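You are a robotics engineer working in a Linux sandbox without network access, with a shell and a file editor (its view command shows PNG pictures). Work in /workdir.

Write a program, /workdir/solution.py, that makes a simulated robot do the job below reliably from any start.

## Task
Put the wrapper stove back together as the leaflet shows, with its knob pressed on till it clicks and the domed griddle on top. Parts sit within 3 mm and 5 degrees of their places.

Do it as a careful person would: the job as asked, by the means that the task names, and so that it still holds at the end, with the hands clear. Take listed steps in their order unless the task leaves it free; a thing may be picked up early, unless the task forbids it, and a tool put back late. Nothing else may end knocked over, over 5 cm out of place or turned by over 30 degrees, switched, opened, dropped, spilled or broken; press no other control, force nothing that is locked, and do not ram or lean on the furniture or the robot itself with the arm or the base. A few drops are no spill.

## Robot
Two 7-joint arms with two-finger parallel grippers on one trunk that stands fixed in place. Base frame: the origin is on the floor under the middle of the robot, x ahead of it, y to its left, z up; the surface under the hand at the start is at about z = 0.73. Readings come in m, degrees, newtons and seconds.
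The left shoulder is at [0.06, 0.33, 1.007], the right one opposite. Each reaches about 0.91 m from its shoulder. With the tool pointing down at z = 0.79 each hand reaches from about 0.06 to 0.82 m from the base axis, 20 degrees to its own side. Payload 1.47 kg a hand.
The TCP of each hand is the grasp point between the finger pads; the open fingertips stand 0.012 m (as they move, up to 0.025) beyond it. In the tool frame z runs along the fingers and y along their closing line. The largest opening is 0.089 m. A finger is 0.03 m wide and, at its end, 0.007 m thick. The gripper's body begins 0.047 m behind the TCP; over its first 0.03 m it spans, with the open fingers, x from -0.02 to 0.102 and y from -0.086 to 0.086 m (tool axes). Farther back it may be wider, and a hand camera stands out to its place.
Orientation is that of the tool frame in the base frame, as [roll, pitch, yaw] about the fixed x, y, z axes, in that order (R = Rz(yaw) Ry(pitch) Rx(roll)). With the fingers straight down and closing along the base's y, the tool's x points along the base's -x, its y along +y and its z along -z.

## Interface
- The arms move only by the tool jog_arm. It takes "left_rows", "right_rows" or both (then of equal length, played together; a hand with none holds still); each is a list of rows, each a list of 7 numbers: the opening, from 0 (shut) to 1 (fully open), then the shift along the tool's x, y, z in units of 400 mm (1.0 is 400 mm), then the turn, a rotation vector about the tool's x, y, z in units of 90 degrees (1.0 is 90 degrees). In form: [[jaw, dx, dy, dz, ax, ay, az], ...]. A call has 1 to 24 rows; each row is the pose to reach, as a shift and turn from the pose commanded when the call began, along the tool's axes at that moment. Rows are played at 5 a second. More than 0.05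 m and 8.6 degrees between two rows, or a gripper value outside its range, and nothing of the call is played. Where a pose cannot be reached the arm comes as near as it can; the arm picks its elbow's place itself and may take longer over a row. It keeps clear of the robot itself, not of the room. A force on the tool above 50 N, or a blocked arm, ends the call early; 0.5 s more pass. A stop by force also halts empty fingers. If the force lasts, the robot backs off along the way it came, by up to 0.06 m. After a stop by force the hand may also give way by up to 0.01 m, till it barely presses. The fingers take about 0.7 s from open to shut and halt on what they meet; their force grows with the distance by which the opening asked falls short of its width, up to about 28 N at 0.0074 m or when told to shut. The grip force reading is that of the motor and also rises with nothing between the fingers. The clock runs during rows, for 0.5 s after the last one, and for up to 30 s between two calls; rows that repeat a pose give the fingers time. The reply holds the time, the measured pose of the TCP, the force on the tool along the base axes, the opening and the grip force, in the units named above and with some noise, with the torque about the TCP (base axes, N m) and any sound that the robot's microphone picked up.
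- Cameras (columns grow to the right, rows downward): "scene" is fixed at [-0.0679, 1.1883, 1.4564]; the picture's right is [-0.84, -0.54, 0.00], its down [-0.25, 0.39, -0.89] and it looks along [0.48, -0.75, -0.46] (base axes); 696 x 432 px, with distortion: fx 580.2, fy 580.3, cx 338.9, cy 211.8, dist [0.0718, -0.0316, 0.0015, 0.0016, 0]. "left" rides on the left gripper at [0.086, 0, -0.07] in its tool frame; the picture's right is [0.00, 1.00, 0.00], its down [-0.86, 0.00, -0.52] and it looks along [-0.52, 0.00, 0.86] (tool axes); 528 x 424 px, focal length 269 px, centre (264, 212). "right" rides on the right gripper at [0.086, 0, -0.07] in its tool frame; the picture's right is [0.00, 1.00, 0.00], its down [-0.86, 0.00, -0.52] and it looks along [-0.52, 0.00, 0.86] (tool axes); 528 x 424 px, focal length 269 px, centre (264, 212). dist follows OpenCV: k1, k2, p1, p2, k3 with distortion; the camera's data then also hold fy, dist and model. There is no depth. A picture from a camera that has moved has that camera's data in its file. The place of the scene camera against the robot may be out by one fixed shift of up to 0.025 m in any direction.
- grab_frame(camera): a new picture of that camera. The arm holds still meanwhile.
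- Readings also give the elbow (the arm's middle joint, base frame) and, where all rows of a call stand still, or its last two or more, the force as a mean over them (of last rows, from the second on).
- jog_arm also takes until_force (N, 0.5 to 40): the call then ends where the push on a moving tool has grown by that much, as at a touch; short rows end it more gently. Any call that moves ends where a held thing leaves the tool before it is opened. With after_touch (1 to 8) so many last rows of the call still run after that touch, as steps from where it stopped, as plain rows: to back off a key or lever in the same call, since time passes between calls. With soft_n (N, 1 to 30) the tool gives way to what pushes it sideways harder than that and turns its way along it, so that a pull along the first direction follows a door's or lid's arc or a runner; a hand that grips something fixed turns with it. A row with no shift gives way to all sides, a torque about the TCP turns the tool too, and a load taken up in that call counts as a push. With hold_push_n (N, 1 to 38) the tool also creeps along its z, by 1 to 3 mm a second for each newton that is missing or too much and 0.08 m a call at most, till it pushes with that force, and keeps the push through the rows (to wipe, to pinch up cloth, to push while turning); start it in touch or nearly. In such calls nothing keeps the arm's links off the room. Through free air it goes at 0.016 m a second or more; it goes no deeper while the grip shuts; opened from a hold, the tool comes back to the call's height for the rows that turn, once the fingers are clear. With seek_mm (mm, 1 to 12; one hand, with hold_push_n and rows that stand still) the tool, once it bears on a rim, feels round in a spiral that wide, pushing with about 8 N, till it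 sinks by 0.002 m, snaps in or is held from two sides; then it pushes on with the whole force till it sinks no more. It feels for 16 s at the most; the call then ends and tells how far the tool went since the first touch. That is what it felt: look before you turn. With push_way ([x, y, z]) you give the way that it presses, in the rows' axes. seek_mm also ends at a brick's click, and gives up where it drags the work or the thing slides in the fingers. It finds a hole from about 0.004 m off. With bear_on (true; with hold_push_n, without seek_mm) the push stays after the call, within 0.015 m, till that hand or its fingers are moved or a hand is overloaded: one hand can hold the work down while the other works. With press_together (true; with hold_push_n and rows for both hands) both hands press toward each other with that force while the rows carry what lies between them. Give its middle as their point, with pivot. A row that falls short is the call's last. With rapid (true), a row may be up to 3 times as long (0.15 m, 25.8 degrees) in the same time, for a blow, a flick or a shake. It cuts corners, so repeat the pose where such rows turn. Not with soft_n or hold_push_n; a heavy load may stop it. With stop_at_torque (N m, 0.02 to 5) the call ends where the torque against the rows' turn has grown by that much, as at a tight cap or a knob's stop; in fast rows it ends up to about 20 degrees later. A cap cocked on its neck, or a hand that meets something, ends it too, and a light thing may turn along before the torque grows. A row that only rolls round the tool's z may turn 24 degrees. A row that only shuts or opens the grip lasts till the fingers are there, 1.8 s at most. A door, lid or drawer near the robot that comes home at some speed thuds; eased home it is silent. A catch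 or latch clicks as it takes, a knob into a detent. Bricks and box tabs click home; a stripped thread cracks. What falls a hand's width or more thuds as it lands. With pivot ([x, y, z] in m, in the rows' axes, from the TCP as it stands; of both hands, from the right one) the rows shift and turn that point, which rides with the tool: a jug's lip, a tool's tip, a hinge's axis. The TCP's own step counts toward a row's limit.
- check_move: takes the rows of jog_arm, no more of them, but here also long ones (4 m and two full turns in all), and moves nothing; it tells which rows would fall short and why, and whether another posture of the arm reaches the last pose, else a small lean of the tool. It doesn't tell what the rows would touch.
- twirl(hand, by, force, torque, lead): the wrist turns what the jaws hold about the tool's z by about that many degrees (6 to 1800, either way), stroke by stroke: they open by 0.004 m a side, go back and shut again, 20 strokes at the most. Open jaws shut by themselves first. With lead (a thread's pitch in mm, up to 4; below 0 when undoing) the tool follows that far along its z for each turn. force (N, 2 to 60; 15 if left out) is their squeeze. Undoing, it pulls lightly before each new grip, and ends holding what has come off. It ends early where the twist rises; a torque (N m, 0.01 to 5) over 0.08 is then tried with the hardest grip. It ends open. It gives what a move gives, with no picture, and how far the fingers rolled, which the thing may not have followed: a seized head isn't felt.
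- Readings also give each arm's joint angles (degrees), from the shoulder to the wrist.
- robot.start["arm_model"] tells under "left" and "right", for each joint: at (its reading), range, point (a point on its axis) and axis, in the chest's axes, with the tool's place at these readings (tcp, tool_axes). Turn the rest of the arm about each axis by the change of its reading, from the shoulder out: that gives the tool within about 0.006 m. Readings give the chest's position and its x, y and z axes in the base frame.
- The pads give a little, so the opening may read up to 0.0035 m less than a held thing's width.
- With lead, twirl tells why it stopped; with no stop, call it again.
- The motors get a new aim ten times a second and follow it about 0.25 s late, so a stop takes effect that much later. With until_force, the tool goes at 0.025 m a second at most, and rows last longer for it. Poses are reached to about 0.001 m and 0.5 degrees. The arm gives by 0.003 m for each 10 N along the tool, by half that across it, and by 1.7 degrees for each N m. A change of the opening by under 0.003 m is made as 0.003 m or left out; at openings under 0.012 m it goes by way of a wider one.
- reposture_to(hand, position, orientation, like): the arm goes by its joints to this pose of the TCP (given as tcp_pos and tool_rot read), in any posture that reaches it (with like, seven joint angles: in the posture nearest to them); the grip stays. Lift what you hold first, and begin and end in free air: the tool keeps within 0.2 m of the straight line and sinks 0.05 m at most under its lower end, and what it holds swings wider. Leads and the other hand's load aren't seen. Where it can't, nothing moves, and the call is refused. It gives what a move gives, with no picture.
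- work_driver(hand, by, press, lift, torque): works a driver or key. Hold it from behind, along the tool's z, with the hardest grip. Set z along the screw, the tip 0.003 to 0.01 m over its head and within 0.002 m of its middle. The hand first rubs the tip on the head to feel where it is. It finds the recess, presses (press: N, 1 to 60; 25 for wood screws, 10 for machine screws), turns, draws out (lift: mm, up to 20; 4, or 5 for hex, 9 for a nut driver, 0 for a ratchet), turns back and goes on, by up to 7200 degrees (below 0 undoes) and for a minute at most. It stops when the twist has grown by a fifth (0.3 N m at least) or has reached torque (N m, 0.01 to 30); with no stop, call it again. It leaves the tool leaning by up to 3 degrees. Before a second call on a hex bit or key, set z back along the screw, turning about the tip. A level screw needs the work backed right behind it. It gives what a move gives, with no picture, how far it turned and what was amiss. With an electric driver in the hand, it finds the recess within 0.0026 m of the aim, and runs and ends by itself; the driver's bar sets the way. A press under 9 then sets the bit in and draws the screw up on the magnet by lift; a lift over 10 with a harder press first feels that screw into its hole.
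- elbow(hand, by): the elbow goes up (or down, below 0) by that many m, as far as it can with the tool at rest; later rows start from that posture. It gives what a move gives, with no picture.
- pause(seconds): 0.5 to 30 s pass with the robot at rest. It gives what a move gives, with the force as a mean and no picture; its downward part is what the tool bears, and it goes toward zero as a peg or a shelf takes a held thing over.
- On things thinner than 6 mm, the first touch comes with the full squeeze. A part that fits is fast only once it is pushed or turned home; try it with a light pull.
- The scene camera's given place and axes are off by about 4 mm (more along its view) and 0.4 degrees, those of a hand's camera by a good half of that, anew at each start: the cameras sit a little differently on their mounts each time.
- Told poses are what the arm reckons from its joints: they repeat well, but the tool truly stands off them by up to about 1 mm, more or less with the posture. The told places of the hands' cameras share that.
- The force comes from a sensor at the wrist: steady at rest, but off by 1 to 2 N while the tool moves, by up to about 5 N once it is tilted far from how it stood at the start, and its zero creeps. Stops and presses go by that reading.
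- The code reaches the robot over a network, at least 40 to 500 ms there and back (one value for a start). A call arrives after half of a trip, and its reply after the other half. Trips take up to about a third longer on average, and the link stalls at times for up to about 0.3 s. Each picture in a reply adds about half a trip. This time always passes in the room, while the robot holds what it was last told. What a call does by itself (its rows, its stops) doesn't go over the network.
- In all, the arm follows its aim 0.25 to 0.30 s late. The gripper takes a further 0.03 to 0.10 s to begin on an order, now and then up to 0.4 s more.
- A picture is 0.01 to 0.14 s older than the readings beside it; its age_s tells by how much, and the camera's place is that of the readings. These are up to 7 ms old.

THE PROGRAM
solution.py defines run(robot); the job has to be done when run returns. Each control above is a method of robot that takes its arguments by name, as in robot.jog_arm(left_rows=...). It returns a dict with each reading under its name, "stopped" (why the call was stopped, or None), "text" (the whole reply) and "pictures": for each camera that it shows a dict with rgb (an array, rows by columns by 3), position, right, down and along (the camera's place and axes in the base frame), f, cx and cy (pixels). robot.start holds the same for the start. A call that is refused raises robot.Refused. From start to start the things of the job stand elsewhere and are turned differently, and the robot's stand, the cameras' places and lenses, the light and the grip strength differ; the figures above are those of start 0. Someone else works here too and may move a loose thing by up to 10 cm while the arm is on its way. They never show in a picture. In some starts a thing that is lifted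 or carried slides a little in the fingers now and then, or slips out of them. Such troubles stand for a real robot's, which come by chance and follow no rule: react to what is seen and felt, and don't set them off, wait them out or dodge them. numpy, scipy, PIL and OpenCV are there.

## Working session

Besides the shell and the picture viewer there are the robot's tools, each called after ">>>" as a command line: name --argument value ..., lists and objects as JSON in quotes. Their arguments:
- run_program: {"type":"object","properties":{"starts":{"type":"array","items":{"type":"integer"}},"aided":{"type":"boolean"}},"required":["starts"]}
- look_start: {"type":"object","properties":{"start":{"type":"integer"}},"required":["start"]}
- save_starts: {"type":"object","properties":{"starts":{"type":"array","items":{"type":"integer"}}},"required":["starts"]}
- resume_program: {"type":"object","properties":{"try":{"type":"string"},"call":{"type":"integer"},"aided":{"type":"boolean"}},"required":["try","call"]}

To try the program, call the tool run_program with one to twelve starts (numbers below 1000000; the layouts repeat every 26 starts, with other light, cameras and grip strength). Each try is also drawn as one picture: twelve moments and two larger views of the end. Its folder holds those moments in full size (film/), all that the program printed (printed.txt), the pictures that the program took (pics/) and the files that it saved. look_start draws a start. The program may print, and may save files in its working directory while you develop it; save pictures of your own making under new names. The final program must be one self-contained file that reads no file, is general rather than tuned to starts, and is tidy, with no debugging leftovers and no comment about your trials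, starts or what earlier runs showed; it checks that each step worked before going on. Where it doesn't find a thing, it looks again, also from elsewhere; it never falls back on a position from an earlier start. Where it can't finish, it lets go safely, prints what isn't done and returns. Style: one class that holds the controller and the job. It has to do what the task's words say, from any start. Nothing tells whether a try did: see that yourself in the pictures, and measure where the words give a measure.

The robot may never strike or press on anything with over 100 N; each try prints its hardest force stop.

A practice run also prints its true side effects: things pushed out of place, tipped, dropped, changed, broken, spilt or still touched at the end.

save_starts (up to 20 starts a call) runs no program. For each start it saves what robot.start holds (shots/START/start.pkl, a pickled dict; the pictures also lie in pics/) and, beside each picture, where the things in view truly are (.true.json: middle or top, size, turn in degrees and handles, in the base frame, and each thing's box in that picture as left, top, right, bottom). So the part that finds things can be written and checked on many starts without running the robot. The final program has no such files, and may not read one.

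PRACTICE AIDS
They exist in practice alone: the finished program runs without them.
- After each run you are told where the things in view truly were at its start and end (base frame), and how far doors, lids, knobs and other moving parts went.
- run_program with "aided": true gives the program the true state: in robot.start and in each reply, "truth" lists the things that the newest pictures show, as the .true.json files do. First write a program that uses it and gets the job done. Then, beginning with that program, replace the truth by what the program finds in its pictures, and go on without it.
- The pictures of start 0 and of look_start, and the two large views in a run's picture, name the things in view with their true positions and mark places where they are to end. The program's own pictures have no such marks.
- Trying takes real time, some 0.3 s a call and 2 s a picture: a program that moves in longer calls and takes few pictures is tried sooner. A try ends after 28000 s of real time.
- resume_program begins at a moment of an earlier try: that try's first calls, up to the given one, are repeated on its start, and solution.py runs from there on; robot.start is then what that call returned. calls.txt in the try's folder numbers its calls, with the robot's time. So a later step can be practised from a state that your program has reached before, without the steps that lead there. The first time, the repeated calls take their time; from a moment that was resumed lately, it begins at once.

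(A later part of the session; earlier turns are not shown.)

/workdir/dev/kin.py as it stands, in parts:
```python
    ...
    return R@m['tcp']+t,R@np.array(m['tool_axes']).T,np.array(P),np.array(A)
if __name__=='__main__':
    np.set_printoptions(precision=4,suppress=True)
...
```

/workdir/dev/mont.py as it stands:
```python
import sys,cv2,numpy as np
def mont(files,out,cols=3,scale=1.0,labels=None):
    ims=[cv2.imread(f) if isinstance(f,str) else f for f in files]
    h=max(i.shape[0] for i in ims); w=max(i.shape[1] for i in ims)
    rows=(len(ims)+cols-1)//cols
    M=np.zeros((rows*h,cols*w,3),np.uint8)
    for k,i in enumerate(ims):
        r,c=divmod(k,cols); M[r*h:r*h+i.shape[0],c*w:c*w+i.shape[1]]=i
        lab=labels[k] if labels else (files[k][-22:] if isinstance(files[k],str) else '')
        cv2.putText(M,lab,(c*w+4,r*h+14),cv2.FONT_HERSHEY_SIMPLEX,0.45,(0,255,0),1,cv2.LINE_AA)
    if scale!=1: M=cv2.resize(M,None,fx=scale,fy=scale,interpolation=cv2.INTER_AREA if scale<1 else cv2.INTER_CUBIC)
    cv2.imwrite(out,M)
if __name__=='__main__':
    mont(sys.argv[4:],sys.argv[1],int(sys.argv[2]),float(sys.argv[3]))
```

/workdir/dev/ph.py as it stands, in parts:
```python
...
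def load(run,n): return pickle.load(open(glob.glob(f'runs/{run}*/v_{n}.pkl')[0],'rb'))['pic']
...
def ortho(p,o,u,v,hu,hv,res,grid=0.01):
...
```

View /tmp/a.png

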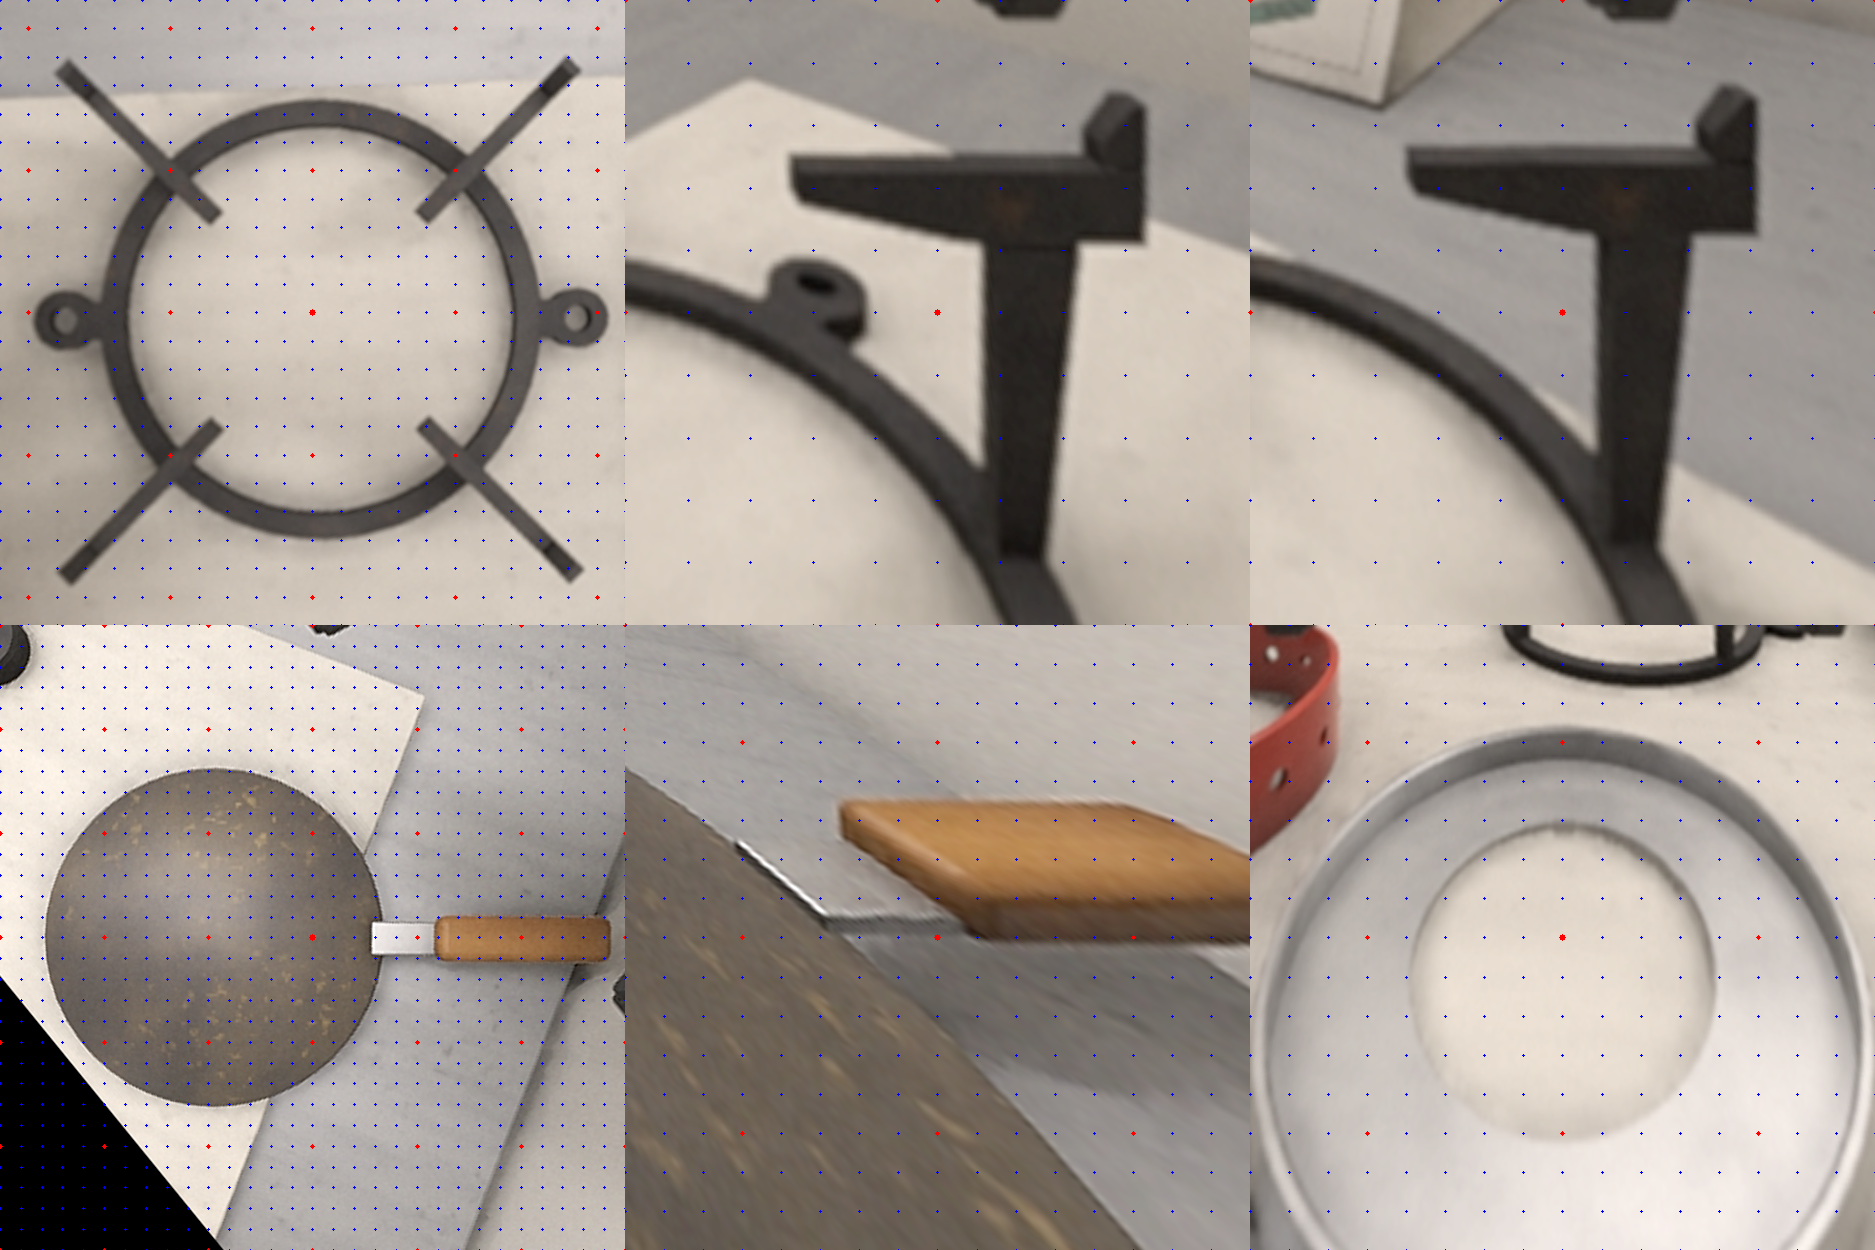

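```bash
cd /workdir; cat > dev/geo.py <<'E'
import numpy as np, cv2
from scipy.spatial.transform import Rotation as Rot
from scipy.optimize import least_squares
MM=1e-3
def unit(v): return v/np.maximum(np.linalg.norm(v,axis=-1,keepdims=True),1e-12)
def lathe(profile,x=0,y=0,smooth=()):
    "closed (r,z) polygon, counter-clockwise"
    return dict(kind='lathe',at=np.array([x,y,0.])*MM,pts=np.array(profile,float)*MM,smooth=smooth)
def prism(poly,width,yaw=0,y=0):
    "convex (x,z) polygon, counter-clockwise, extruded along y, turned about z"
    return dict(kind='prism',pts=np.array(poly,float)*MM,y=(np.array([-.5,.5])*width+y)*MM,R=Rot.from_euler('z',yaw,degrees=True).as_matrix())
def box(x0,x1,z0,z1,width,yaw=0,y=0): return prism([(x0,z0),(x1,z0),(x1,z1),(x0,z1)],width,yaw,y)
def peg(r,z0,z1,c,x=0,y=0,cz=None): return lathe([(0,z0),(r,z0),(r,z1-(cz or c)),(r-c,z1),(0,z1)],x,y)
def tube(ri,ro,z0,z1,x=0,y=0): return lathe([(ri,z0),(ro,z0),(ro,z1),(ri,z1)],x,y)
def normals(p):
    d=unit(np.roll(p,-1,0)-p); return np.c_[d[:,1],-d[:,0]]
def contours(model,eye,n=None):
    X=[];T=[];I=[]
    for si,s in enumerate(model):
        p=s['pts'];N=normals(p);out=unit(N+np.roll(N,1,0))*4e-5
        if s['kind']=='lathe':
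            for k,((r,z),o) in enumerate(zip(p,out)):
                if r<1e-6 or k in s['smooth']: continue
                m=int(np.clip(round(r/0.01)*16,16,112)); a=(np.arange(m)+.5)*2*np.pi/m
                X.append(s['at']+np.c_[(r+o[0])*np.cos(a),(r+o[0])*np.sin(a),np.full(m,z+o[1])]);T.append(np.c_[-np.sin(a),np.cos(a),0*a]);I.append(np.full(m,si*100+k))
            e=eye-s['at'];d=np.hypot(e[0],e[1]);az=np.arctan2(e[1],e[0])
            for k,(a,b,nn) in enumerate(zip(p,np.roll(p,-1,0),N)):
                if nn[0]>0.97 and a[0]>1e-6 and b[1]-a[1]>0.0035:
                    r=(a[0]+b[0])/2+4e-5;zs=np.linspace(a[1],b[1],8)[1:-1]
                    for sg in(-1,1):
                        t=az+sg*np.arccos(min(r/d,1)); X.append(s['at']+np.c_[np.full(6,r*np.cos(t)),np.full(6,r*np.sin(t)),zs]);T.append(np.tile([0,0,1.],(6,1)));I.append(np.full(6,si*100+50+k))
        else:
            q=p+out
            for k,(a,b) in enumerate(zip(q,np.roll(q,-1,0))):
                m=int(np.clip(round(np.linalg.norm(b-a)/0.02)*5,3,40)); t=(np.arange(m)[:,None]+.5)/m; l=a+(b-a)*t
                for y in s['y']+[-4e-5,4e-5]:
                    X.append(np.c_[l[:,0],np.full(m,y),l[:,1]]@s['R'].T);T.append(np.tile(unit(np.array([b[0]-a[0],0,b[1]-a[1]])),(m,1))@s['R'].T);I.append(np.full(m,si*100+k))
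                m=int(np.clip(round(np.ptp(s['y'])/0.02)*5,1,40)); y=s['y'][0]+np.ptp(s['y'])*(np.arange(m)+.5)/m
                X.append(np.c_[np.full(m,a[0]),y,np.full(m,a[1])]@s['R'].T);T.append(np.tile(s['R'][:,1],(m,1)));I.append(np.full(m,si*100+50+k))
    return np.vstack(X),np.vstack(T),np.concatenate(I)
def hidden(model,P,eye):
    hit=np.zeros(len(P),bool)
    with np.errstate(all='ignore'):
        for s in model:
            p=s['pts']
            if s['kind']=='lathe':
                O=P-s['at'];D=eye-P
                for (r0,z0),(r1,z1) in zip(p,np.roll(p,-1,0)):
                    if abs(z1-z0)<1e-6:
                        t=(z0-O[:,2])/D[:,2];r=np.hypot(O[:,0]+t*D[:,0],O[:,1]+t*D[:,1])
                        hit|=(t>0)&(t<1)&(r>=min(r0,r1))&(r<=max(r0,r1))
                    elif r0+r1>1e-6:
                        k=(r1-r0)/(z1-z0);ro=r0+k*(O[:,2]-z0);rd=k*D[:,2]
                        a=D[:,0]**2+D[:,1]**2-rd**2;b=O[:,0]*D[:,0]+O[:,1]*D[:,1]-ro*rd;c=O[:,0]**2+O[:,1]**2-ro**2
                        w=np.sqrt(b*b-a*c)
                        for t in((-b-w)/a,(-b+w)/a):
                            z=O[:,2]+t*D[:,2];hit|=(t>0)&(t<1)&(z>=min(z0,z1))&(z<=max(z0,z1))
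            else:
                N=normals(p);A=np.r_[np.c_[N[:,0],0*N[:,0],N[:,1]],[[0,-1,0],[0,1,0]]]@s['R'].T
                gap=np.r_[(N*p).sum(1),-s['y'][0],s['y'][1]]-P@A.T;rate=(eye-P)@A.T;t=gap/rate
                hit|=np.where(rate<0,t,0).max(1).clip(0)<np.where(rate>=0,t,1).min(1).clip(None,1)
    return hit
def pose(x,y,z,yaw=0,rx=0,ry=0):
    T=np.eye(4);T[:3,:3]=Rot.from_euler('zxy',[yaw,rx,ry],degrees=True).as_matrix();T[:3,3]=x,y,z;return T
def twist(v):
    T=np.eye(4);T[:3,:3]=Rot.from_rotvec(v[3:]).as_matrix();T[:3,3]=v[:3];return T
def app(T,X): return X@T[:3,:3].T+T[:3,3]
def campose(p):
    T=np.eye(4);T[:3,:3]=Rot.from_matrix(np.c_[p['right'],p['down'],p['along']]).as_matrix();T[:3,3]=p['position'];return T
def px(p,Xc): return Xc[...,:2]/Xc[...,2:]*p['f']+[p['cx']-.5,p['cy']-.5]
def profiles(img,uv,nrm,R):
    s=np.arange(-R-.5,R+.51,.5);tan=np.c_[-nrm[:,1],nrm[:,0]];acc=0
    for t in(-1,0,1):
        g=(uv[:,None]+nrm[:,None]*s[None,:,None]+t*tan[:,None]).astype('f4')
        acc=acc+cv2.remap(img,g[...,0],g[...,1],cv2.INTER_CUBIC,borderMode=cv2.BORDER_REPLICATE)/3
    d=acc[:,2:]-acc[:,:-2]
    return s[1:-1],np.sqrt((d**2).mean(-1))
def nearest(s,m,sig,thr=3):
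    pk=(m[:,1:-1]>m[:,:-2])&(m[:,1:-1]>=m[:,2:])&(m[:,1:-1]>thr)
    off=s[1:-1]+.25*(m[:,:-2]-m[:,2:])/np.minimum(m[:,:-2]-2*m[:,1:-1]+m[:,2:],-1e-6)
    w=pk*np.sqrt(m[:,1:-1])*np.exp(-off.clip(-50,50)**2/2/sig**2);k=w.argmax(1);i=np.arange(len(m))
    return off[i,k],np.where(w[i,k]>0,m[:,1:-1][i,k],0)
E
cat > dev/dims.py <<'E'
import sys; sys.path.insert(0,'dev')
from geo import *; from ph import load; from mont import mont
import json
np.set_printoptions(precision=2,suppress=True,linewidth=180)
def stove(d):
    m=[box(-d['W'],d['W'],d['H']-d['pl'],d['H'],2*d['W']),box(-d['Wb'],d['Wb'],d['zb'],d['H']-d['pl'],2*d['Wb']),
       peg(d['rb'],d['H'],d['hb'],d['cb'],d['bx']),peg(d['rj'],d['hb'],d['hj'],d['cj'],d['bx'],0,d['czj']),peg(d['ri'],d['hb'],d['hi'],d['ci'],d['bx']-d['ix']),
       peg(d['rp'],d['H'],d['hp'],d['cp'],d['bx'],d['py']),peg(d['rp'],d['H'],d['hp'],d['cp'],d['bx'],-d['py']),
       tube(0,d['rc'],d['H'],d['hc'],d['sx'],d['sy']),peg(d['rs'],d['hc'],d['hs'],d['cs'],d['sx'],d['sy'])]
    for a in(0,60,90,120):
        m.append(lathe([(0,d['H']),(d['rd'],d['H']+.2),(0,d['H']+.3)],d['sx']+d['Rd']*np.cos(np.radians(a)),d['sy']+d['Rd']*np.sin(np.radians(a))))
    return m
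def head(d): return [tube(0,d['r'],0,d['h']),peg(d['r2'],d['h'],d['h2'],d['c2']),peg(d['r3'],d['h2'],d['h3'],d['c3']),tube(d['ei'],d['eo'],d['e0'],d['e1'],-d['ex'])]
def ring(d): return [tube(d['ri'],d['ro'],0,d['h'])]
def knob(d): return [peg(d['r'],0,d['h'],d['c'],0,0,d['cz'])]
def dish(d): return [lathe([(d['rh'],0),(d['ro'],0),(d['ro'],d['h']),(d['ri'],d['h']),(d['ri2'],d['f']),(d['rh'],d['f'])])]
def sup(d):
    m=[tube(d['ri'],d['ro'],0,d['h'])]+[tube(d['ei'],d['eo'],0,d['eh'],s*d['ex']) for s in(-1,1)]
    for a in(45,135,225,315):
        m+=[prism([(d['p0'],d['h']),(d['p1'],d['h']),(d['p2'],d['a0']),(d['p0'],d['a0'])],d['w'],a),
            prism([(d['p0'],d['a0']),(d['ao'],d['a0']),(d['ao'],d['a1']),(d['ai'],d['a1']),(d['ai'],d['a2'])],d['w'],a),
            prism([(d['s0'],d['a1']),(d['ao'],d['a1']),(d['ao'],d['top']),(d['s1'],d['top']),(d['s0'],d['s2'])],d['w'],a)]
    return m
def grid(d):
    rs=np.linspace(1,0,6)[1:]
    return [lathe([(0,0),(d['r'],0),(d['r'],d['h'])]+[(d['r']*k,d['h']+(d['top']-d['h'])*(1-k*k)) for k in rs],smooth=(3,4,5,6)),
            box(d['b0'],d['h0'],d['bz0'],d['bz1'],d['bw']),box(d['h0'],d['h1'],d['hz0'],d['hz1'],d['hw'])]
Z=.738
def rad(a): a=np.radians(a); return np.array([np.cos(a),np.sin(a),0])
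B={'stove':(stove,dict(W=110,H=66,pl=3,Wb=108,zb=6,rb=35,hb=72,cb=1,bx=20,rj=9,hj=88,cj=1.5,czj=2,ri=3,hi=100,ci=1,ix=31,rp=4,hp=84,cp=1,py=92,rc=7,hc=68,sx=-80,sy=-80,rs=4,hs=84,cs=1,rd=2.3,Rd=26),[.57,-.013,Z,0]),
 'head':(head,dict(r=24,h=24,r2=14.5,h2=32,c2=1.5,r3=4.5,h3=46,c3=1,ei=3.7,eo=8,e0=0,e1=10,ex=31),[.4004,-.1484,Z,-79]),
 'ring':(ring,dict(ri=15,ro=26,h=11),[.552,-.237,Z,0]),
 'cap':(knob,dict(r=19,h=16,c=2,cz=2),[.655,-.245,Z,0]),
 'dish':(dish,dict(rh=36,ro=68,h=16,ri=65,ri2=65,f=2),[.425,.247,Z,0]),
 'guard':(ring,dict(ri=61,ro=64,h=36),[.456,.405,Z,0]),
 'sup':(sup,dict(ri=70,ro=79,h=10,ei=5,eo=11,eh=10,ex=92,p0=71,p1=79,p2=86,a0=54,a1=66,a2=61,ai=42,ao=96,w=6,s0=87,s1=92,s2=70,top=78),[.629,.243,Z,-92]),
 'grid':(grid,dict(r=85,h=8,top=28,b0=80,h0=108,h1=190,bz0=12,bz1=16,bw=16,hz0=8,hz1=24,hw=22),[*(np.array([.577,-.456,Z])-.0525*rad(-69)),-69])}
V={'right':{'stove':'stoveR1 stoveR2 stoveR3 burner1 burner2 burner3 burner4 spindle0 spindle1 spindle2 spindle3 side0','head':'head0 head1 head2 head3','ring':'ring1 ring2 head1','cap':'ring1 ring2','grid':'grid0 grid1 grid2 grid3'},
   'left':{'stove':'stoveL1 stoveL2 stoveL3','sup':'sup1 sup2 sup3 sup4','dish':'dish0 dish1 dish2 dish3','guard':'guard0 guard1 guard2'}}
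FING=[box(-18,18,-80,16,30,0,s*58) for s in(-1,1)]+[box(-18,18,-80,-15,60,0,s*70) for s in(-1,1)]
TC=np.eye(4);TC[:3,:3]=np.c_[[0,1,0],[-.856,0,-.517],[-.517,0,.856]];TC[:3,3]=.086,0,-.07
EYE={'right':np.zeros(6),'left':np.zeros(6)}
def prep(n):
    p=load('006',n);p['img']=cv2.GaussianBlur(p['rgb'].astype('f4'),(0,0),.6);p['T']=campose(p);p['n']=n;return p
def solve(name,hands,free,eye=False,sigs=(5,4,3,2,1.5,1,1),perview=0.0004):
    f,d,P=B[name];views=[(h,prep(n)) for h in hands for n in V[h].get(name,'').split()]
    keys=[k for k in d if k in free or free=='all']
    x=np.r_[P[0]*1e3,P[1]*1e3,P[2]*1e3,P[3],[d[k] for k in keys],[v for h in hands for v in EYE[h]*1e3],np.zeros(3*len(views))];x0=x.copy();nk=4+len(keys);ne=nk+6*len(hands)
    sd=np.r_[3,3,.3,3,[3]*len(keys),([3,3,3,5,5,5] if eye else [.001]*6)*len(hands),[perview*1e3]*3*len(views)]
    def geom(x,i):
        h,p=views[i];e=x[nk+6*hands.index(h):][:6]*1e-3
        T=pose(*(x[:3]+x[ne+3*i:][:3])*1e-3,x[3]);C=np.linalg.inv(p['T']@twist(e))@T;return C,np.linalg.inv(C)[:3,3]
    for it,sig in enumerate(sigs):
        m=f({**d,**dict(zip(keys,x[4:nk]))});cor=[]
        for i,(h,p) in enumerate(views):
            C,e=geom(x,i);X,T,I=contours(m,e);Xc=app(C,X);uv=px(p,Xc);t=unit(px(p,app(C,X+T*1e-4))-uv);n=np.c_[-t[:,1],t[:,0]]
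            ok=~hidden(m,X,e)&~hidden(FING,app(TC,Xc),TC[:3,3])&(Xc[:,2]>.02)&(uv>4).all(1)&(uv<[523,400]).all(1)
            s,mg=profiles(p['img'],uv,n,int(3*sig));off,st=nearest(s,mg,sig)
            cor.append((ok&(st>0),uv+n*off[:,None],n,np.minimum(st/15,1)**.5,len(X),uv,ok))
        cnt=[len(contours(m,np.ones(3))[0])]
        def res(x):
            m=f({**d,**dict(zip(keys,x[4:nk]))});r=[]
            for i,(h,p) in enumerate(views):
                C,e=geom(x,i);X,_,_=contours(m,e);ok,tg,n,w=cor[i][:4]
                if len(X)!=len(ok): return None
                r.append((((px(p,app(C,X))-tg)*n).sum(1))[ok])
            return np.concatenate(r)
        r0=res(x);W0=np.concatenate([c[3][c[0]] for c in cor]);J=[]
        for k in range(len(x)):
            dx=np.zeros(len(x));dx[k]=1e-3;r=res(x+dx) if sd[k]>.002 else r0
            if r is None: dx=-dx;r=res(x+dx)
            J.append((r-r0)/dx[k] if r is not None else 0*r0)
        J=np.array(J).T;dx=np.zeros(len(x));sdd=sd.copy()
        if it<2: sdd[4:nk]=.05
        for _ in range(10):
            r=r0+J@dx;w=W0**2/(1+(r/(sig*.5))**2)/1.0
            H=J.T@(J*w[:,None])+np.diag(1/sdd**2);dx=-np.linalg.solve(H,J.T@(w*r0)+(x-x0)/sdd**2)
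        x=x+dx
    sg=np.sqrt(np.diag(np.linalg.inv(H)))
    print(name,'pose',x[:4],'med',np.median(abs(r)).round(2),' '.join(f'{k}={v:.1f}'+(f'(±{s:.1f})' if s>.25 else '') for k,v,s in zip(keys,x[4:nk],sg[4:nk])))
    if eye:
        for h in hands: EYE[h]=x[nk+6*hands.index(h):][:6]*1e-3;print(h,EYE[h]*1e3)
        print(x[ne:].reshape(-1,3).T)
    ims=[]
    for (h,p),c in zip(views,cor):
        u=c[5][c[6]]
        if len(u)<5: continue
        lo=u.min(0)-8;hi=u.max(0)+8;k=470/(hi-lo).max();A=np.array([[k,0,-lo[0]*k],[0,k,-lo[1]*k]])
        im=cv2.warpAffine(p['rgb'][:,:,::-1].copy(),A,(470,470),flags=cv2.INTER_CUBIC)
        for q in u: cv2.circle(im,tuple(int(v) for v in np.round((q-lo)*k)),1,(0,255,0),-1)
        ims.append(im)
    return ims
if __name__=='__main__':
    ims=solve('stove',['right','left'],'all',True);out=[ims[i] for i in(4,8,11)]
    for n,h,k in(('head','right',[1]),('ring','right',[0]),('cap','right',[0]),('grid','right',[1,2]),('sup','left',[0,2]),('dish','left',[1]),('guard','left',[1])):
        ims=solve(n,[h],'all');out+=[ims[min(i,len(ims)-1)] for i in k]
    mont(out,'/tmp/a.png',4)
E
time python3 dev/dims.py
```

```text
stove pose [569.24 -13.97 737.97  -0.02] med 0.21 W=108.5 H=65.9(±0.4) pl=6.1 Wb=106.3 zb=7.2(±0.5) rb=35.9 hb=72.3(±0.4) cb=1.6 bx=18.5 rj=9.9 hj=88.6(±0.4) cj=1.4 czj=2.3 ri=2.9 hi=99.4(±0.4) ci=1.0 ix=30.9 rp=3.9 hp=83.4(±0.4) cp=1.6 py=91.9 rc=7.0 hc=66.3(±0.4) sx=-79.3 sy=-78.0 rs=4.0 hs=81.5(±0.4) cs=1.0 rd=2.2 Rd=25.8
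right [-0.91 -0.81  0.83 -2.74  1.83 -3.44]
left [-1.35  0.92 -0.38 -0.6  -3.65  0.54]
[[ 0.37  0.17  0.42  0.42  0.31  0.33  0.06  0.4   0.35 -0.08  0.02 -0.05 -0.54 -0.75 -1.45]
 [-0.08 -0.    0.29  0.3   0.03  0.4   0.37  0.11 -0.08  0.27  0.07 -0.32 -0.53 -0.72 -0.14]
 [-0.16  0.09  0.08 -0.08  0.    0.    0.1   0.09 -0.05  0.03 -0.12 -0.09  0.02  0.19 -0.17]]
head pose [ 400.16 -148.9   737.93  -79.13] med 0.21 r=24.0 h=23.5 r2=14.8 h2=31.9 c2=0.1 r3=5.0 h3=45.5 c3=1.5 ei=3.8 eo=7.6 e0=0.9(±0.5) e1=10.4(±0.3) ex=31.2
ring pose [ 551.94 -237.76  737.89    0.  ] med 0.18 ri=15.9 ro=25.6 h=10.7
cap pose [ 654.68 -245.66  738.01    0.  ] med 0.13 r=18.6 h=14.7(±0.3) c=0.7 cz=0.7(±0.3)
grid pose [ 558.38 -408.04  738.1   -69.26] med 0.23 r=84.5 h=9.5(±0.4) top=28.0(±3.0) b0=78.1 h0=109.5(±0.3) h1=188.9(±0.5) bz0=15.7(±0.5) bz1=15.8(±0.5) bw=15.0 hz0=14.4(±0.5) hz1=24.6(±0.4) hw=20.5
sup pose [628.24 241.16 737.96 -91.81] med 0.24 ri=70.1 ro=79.4 h=5.3 ei=4.7 eo=10.8 eh=5.4 ex=92.8 p0=71.5 p1=79.0 p2=84.1 a0=54.3 a1=66.1 a2=61.1 ai=40.7 ao=94.3 w=5.4 s0=87.2 s1=91.6(±0.3) s2=67.4(±0.4) top=76.3
dish pose [423.92 245.64 737.6   -0.  ] med 0.32 rh=37.3 ro=67.9 h=15.3 ri=66.1 ri2=65.3 f=3.7
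guard pose [455.24 403.28 737.62   0.  ] med 0.29 ri=61.3 ro=64.2 h=34.8
real	1m12.964s
user	1m15.844s
sys	0m0.248s
```

View /tmp/a.png

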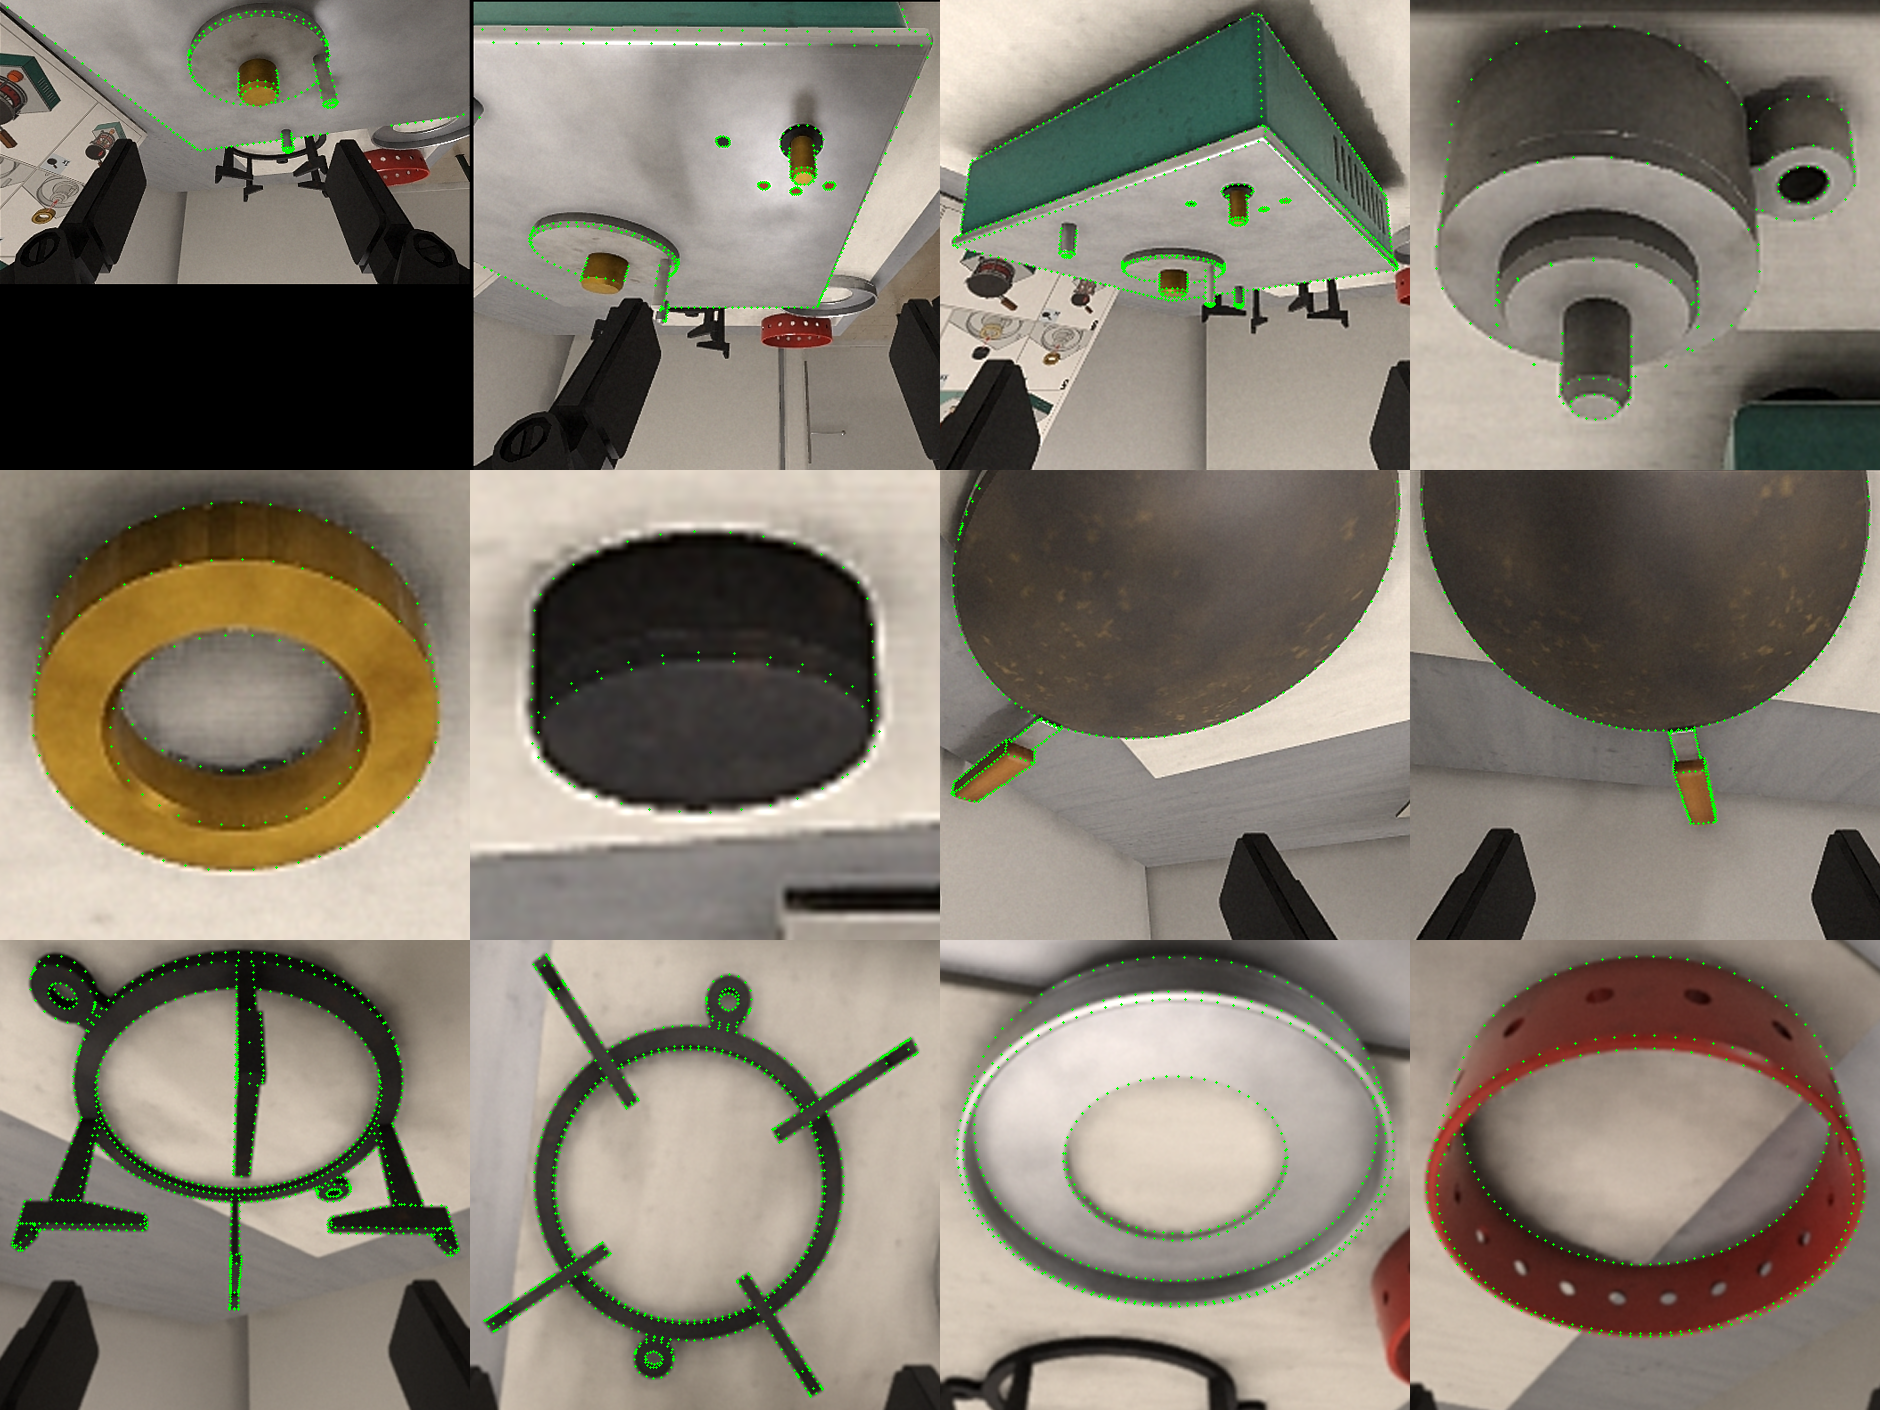

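```bash
cd /workdir; python3 - <<'E'
import re
s=open('dev/dims.py').read()
s=s.replace("box(-d['W'],d['W'],d['H']-d['pl'],d['H'],2*d['W']),box(-d['Wb'],d['Wb'],d['zb'],d['H']-d['pl'],2*d['Wb'])","box(-d['W'],d['W'],d['H']-d['pl'],d['H']-d['dr'],2*d['Wy']),box(-d['Wb'],d['Wb'],d['zb'],d['H']-d['pl'],2*d['Wby'])")
s=s.replace("sd=np.r_[3,3,.3,3","sd=np.r_[3,3,ZSD,3").replace("Z=.738\n","Z=.738;ZSD=1.5\n")
s=s[:s.index("if __name__")]
open('dev/dims.py','w').write(s)
E
cat > /tmp/m3.py <<'E'
import sys; sys.path.insert(0,'dev')
from dims import *
B['stove'][1].update(W=107.5,Wy=109.5,dr=0.3,H=66,pl=5,Wb=105.5,Wby=107.5,zb=6,rb=36,hb=72,cb=1.5,bx=20,rj=10,hj=88,cj=1.5,czj=2,ri=3,hi=100,ci=1,rp=4,hp=84,cp=1.5,hc=66.5,sx=-78,sy=-78,hs=82,rd=2.2)
B['stove'][2][0]=.568
ims=solve('stove',['right','left'],'W Wy dr pl Wb Wby zb rb hb cb rj hj cj czj ri hi ci ix rp hp cp py rc hc sx sy rs hs cs rd Rd'.split(),True,sigs=(2,2,1.5,1,1));out=[]
B['head'][1].update(r2=15,c2=2,r3=5,c3=1.5,h=24,h2=32,ex=31,ei=3.8,eo=7.7,e1=10)
ims=solve('head',['right'],'h r2 h2 c2 r3 c3 ei eo e0 e1 ex'.split(),sigs=(2,1.5,1,.7,.7));out+=ims[:3]
B['ring'][1].update(ri=16); solve('ring',['right'],['ri'])
B['cap'][1].update(c=.5,cz=.5); solve('cap',['right'],['c','cz'])
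B['sup'][1].update(h=6,eh=6,ao=95,ai=41,p2=84)
solve('sup',['left'],[k for k in B['sup'][1] if k not in('ex','ro')],sigs=(3,2,1.5,1,1))
B['dish'][1].update(rh=37,ri=66,ri2=66); solve('dish',['left'],'rh ri ri2 f'.split())
solve('guard',['left'],['ri'])
B['grid'][1].update(h=10,b0=78,h0=110,bz0=13,bz1=16,hz0=12,hz1=26,hw=21); ims=solve('grid',['right'],[k for k in B['grid'][1] if k not in('r',)],sigs=(3,2,1.5,1,1));out+=[ims[3]]
from ph import ortho,side
g=np.array([0.5584,-0.408,0.738])
out.append(ortho(load('006','head1'),g+[0,0,0.0],unit(np.cross(g-load('006','head1')['position'],[0,0,1])),[0,0,-1],.1,.1,.2/470))
out.append(cv2.resize(load('006','knob1')['rgb'][70:230,184:344,::-1].copy(),(470,470),interpolation=cv2.INTER_CUBIC))
for n,yaw in(('hand1',60),('hand2',60),('hand3',60),('hand4',150)):
    u=rad(yaw+90) if n!='hand4' else rad(yaw)
    out.append(ortho(load('006',n),np.array([.4,.12,.97])-(0.015*rad(60) if n!='hand4' else 0*u),u,[0,0,-1],.1,.1,.2/470))
out.append(cv2.resize(load('006','own2')['rgb'][:,52:476,::-1].copy(),(470,470)));out.append(cv2.resize(load('006','own3')['rgb'][:,52:476,::-1].copy(),(470,470)))
mont(out,'/tmp/a.png',4)
E
time python3 /tmp/m3.py
```

```text
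stove pose [567.74 -13.98 738.     0.02] med 0.19 W=107.4 pl=5.5 Wb=105.6(±0.3) zb=8.4(±0.3) rb=35.9 hb=72.4 cb=1.7 rj=9.9 hj=88.7 cj=1.4 czj=2.3 ri=2.9 hi=99.6 ci=1.0 ix=30.9 rp=3.9 hp=83.5 cp=1.6 py=91.9 rc=6.9 hc=66.2 sx=-77.9 sy=-78.0 rs=4.0 hs=81.7 cs=1.0 rd=2.2 Rd=25.8 Wy=109.5 dr=0.8 Wby=107.6(±0.3)
right [-0.95 -0.47  0.62 -1.25  2.14 -4.04]
left [-1.56  0.52 -0.47 -2.61 -2.63 -0.02]
[[ 0.4   0.18  0.42  0.36  0.3   0.32 -0.07  0.46  0.37  0.01 -0.    0.09 -0.51 -0.85 -1.47]
 [ 0.06  0.06  0.13  0.28 -0.05  0.38  0.3   0.13 -0.1   0.38  0.04 -0.2  -0.59 -0.74 -0.12]
 [ 0.04 -0.01  0.11 -0.04  0.11  0.06 -0.18  0.08  0.02 -0.08  0.05 -0.2   0.14  0.07 -0.18]]
head pose [ 400.24 -148.93  737.53  -79.02] med 0.17 h=23.9 r2=15.0 h2=30.5 c2=1.7 r3=5.0 c3=1.5 ei=3.8 eo=7.6 e0=1.1(±0.4) e1=10.8 ex=31.3
ring pose [ 552.78 -238.16  736.55    0.  ] med 0.2 ri=17.2
cap pose [ 656.04 -245.98  735.83    0.  ] med 0.24 c=1.0 cz=1.5(±0.4)
sup pose [627.93 241.31 738.93 -91.75] med 0.23 ri=69.8 h=5.3 ei=4.7 eo=10.8 eh=5.3 p0=71.2 p1=78.6 p2=83.7 a0=53.8 a1=65.6 a2=60.7 ai=40.5 ao=93.9 w=5.4 s0=87.1 s1=91.5(±0.3) s2=69.9(±0.4) top=75.7
dish pose [423.96 245.62 736.5   -0.  ] med 0.31 rh=37.4 ri=66.2 ri2=65.5 f=4.3
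guard pose [455.27 403.25 736.54  -0.  ] med 0.39 ri=61.6
grid pose [ 558.19 -407.96  737.55  -69.18] med 0.25 h=9.3(±0.7) top=28.0(±3.0) b0=78.6 h0=110.1(±0.3) h1=189.7(±0.4) bz0=12.7(±0.7) bz1=15.9(±0.7) bw=15.3 hz0=14.2(±0.8) hz1=24.7(±0.7) hw=20.6
real	0m46.994s
user	0m48.702s
sys	0m0.218s
```

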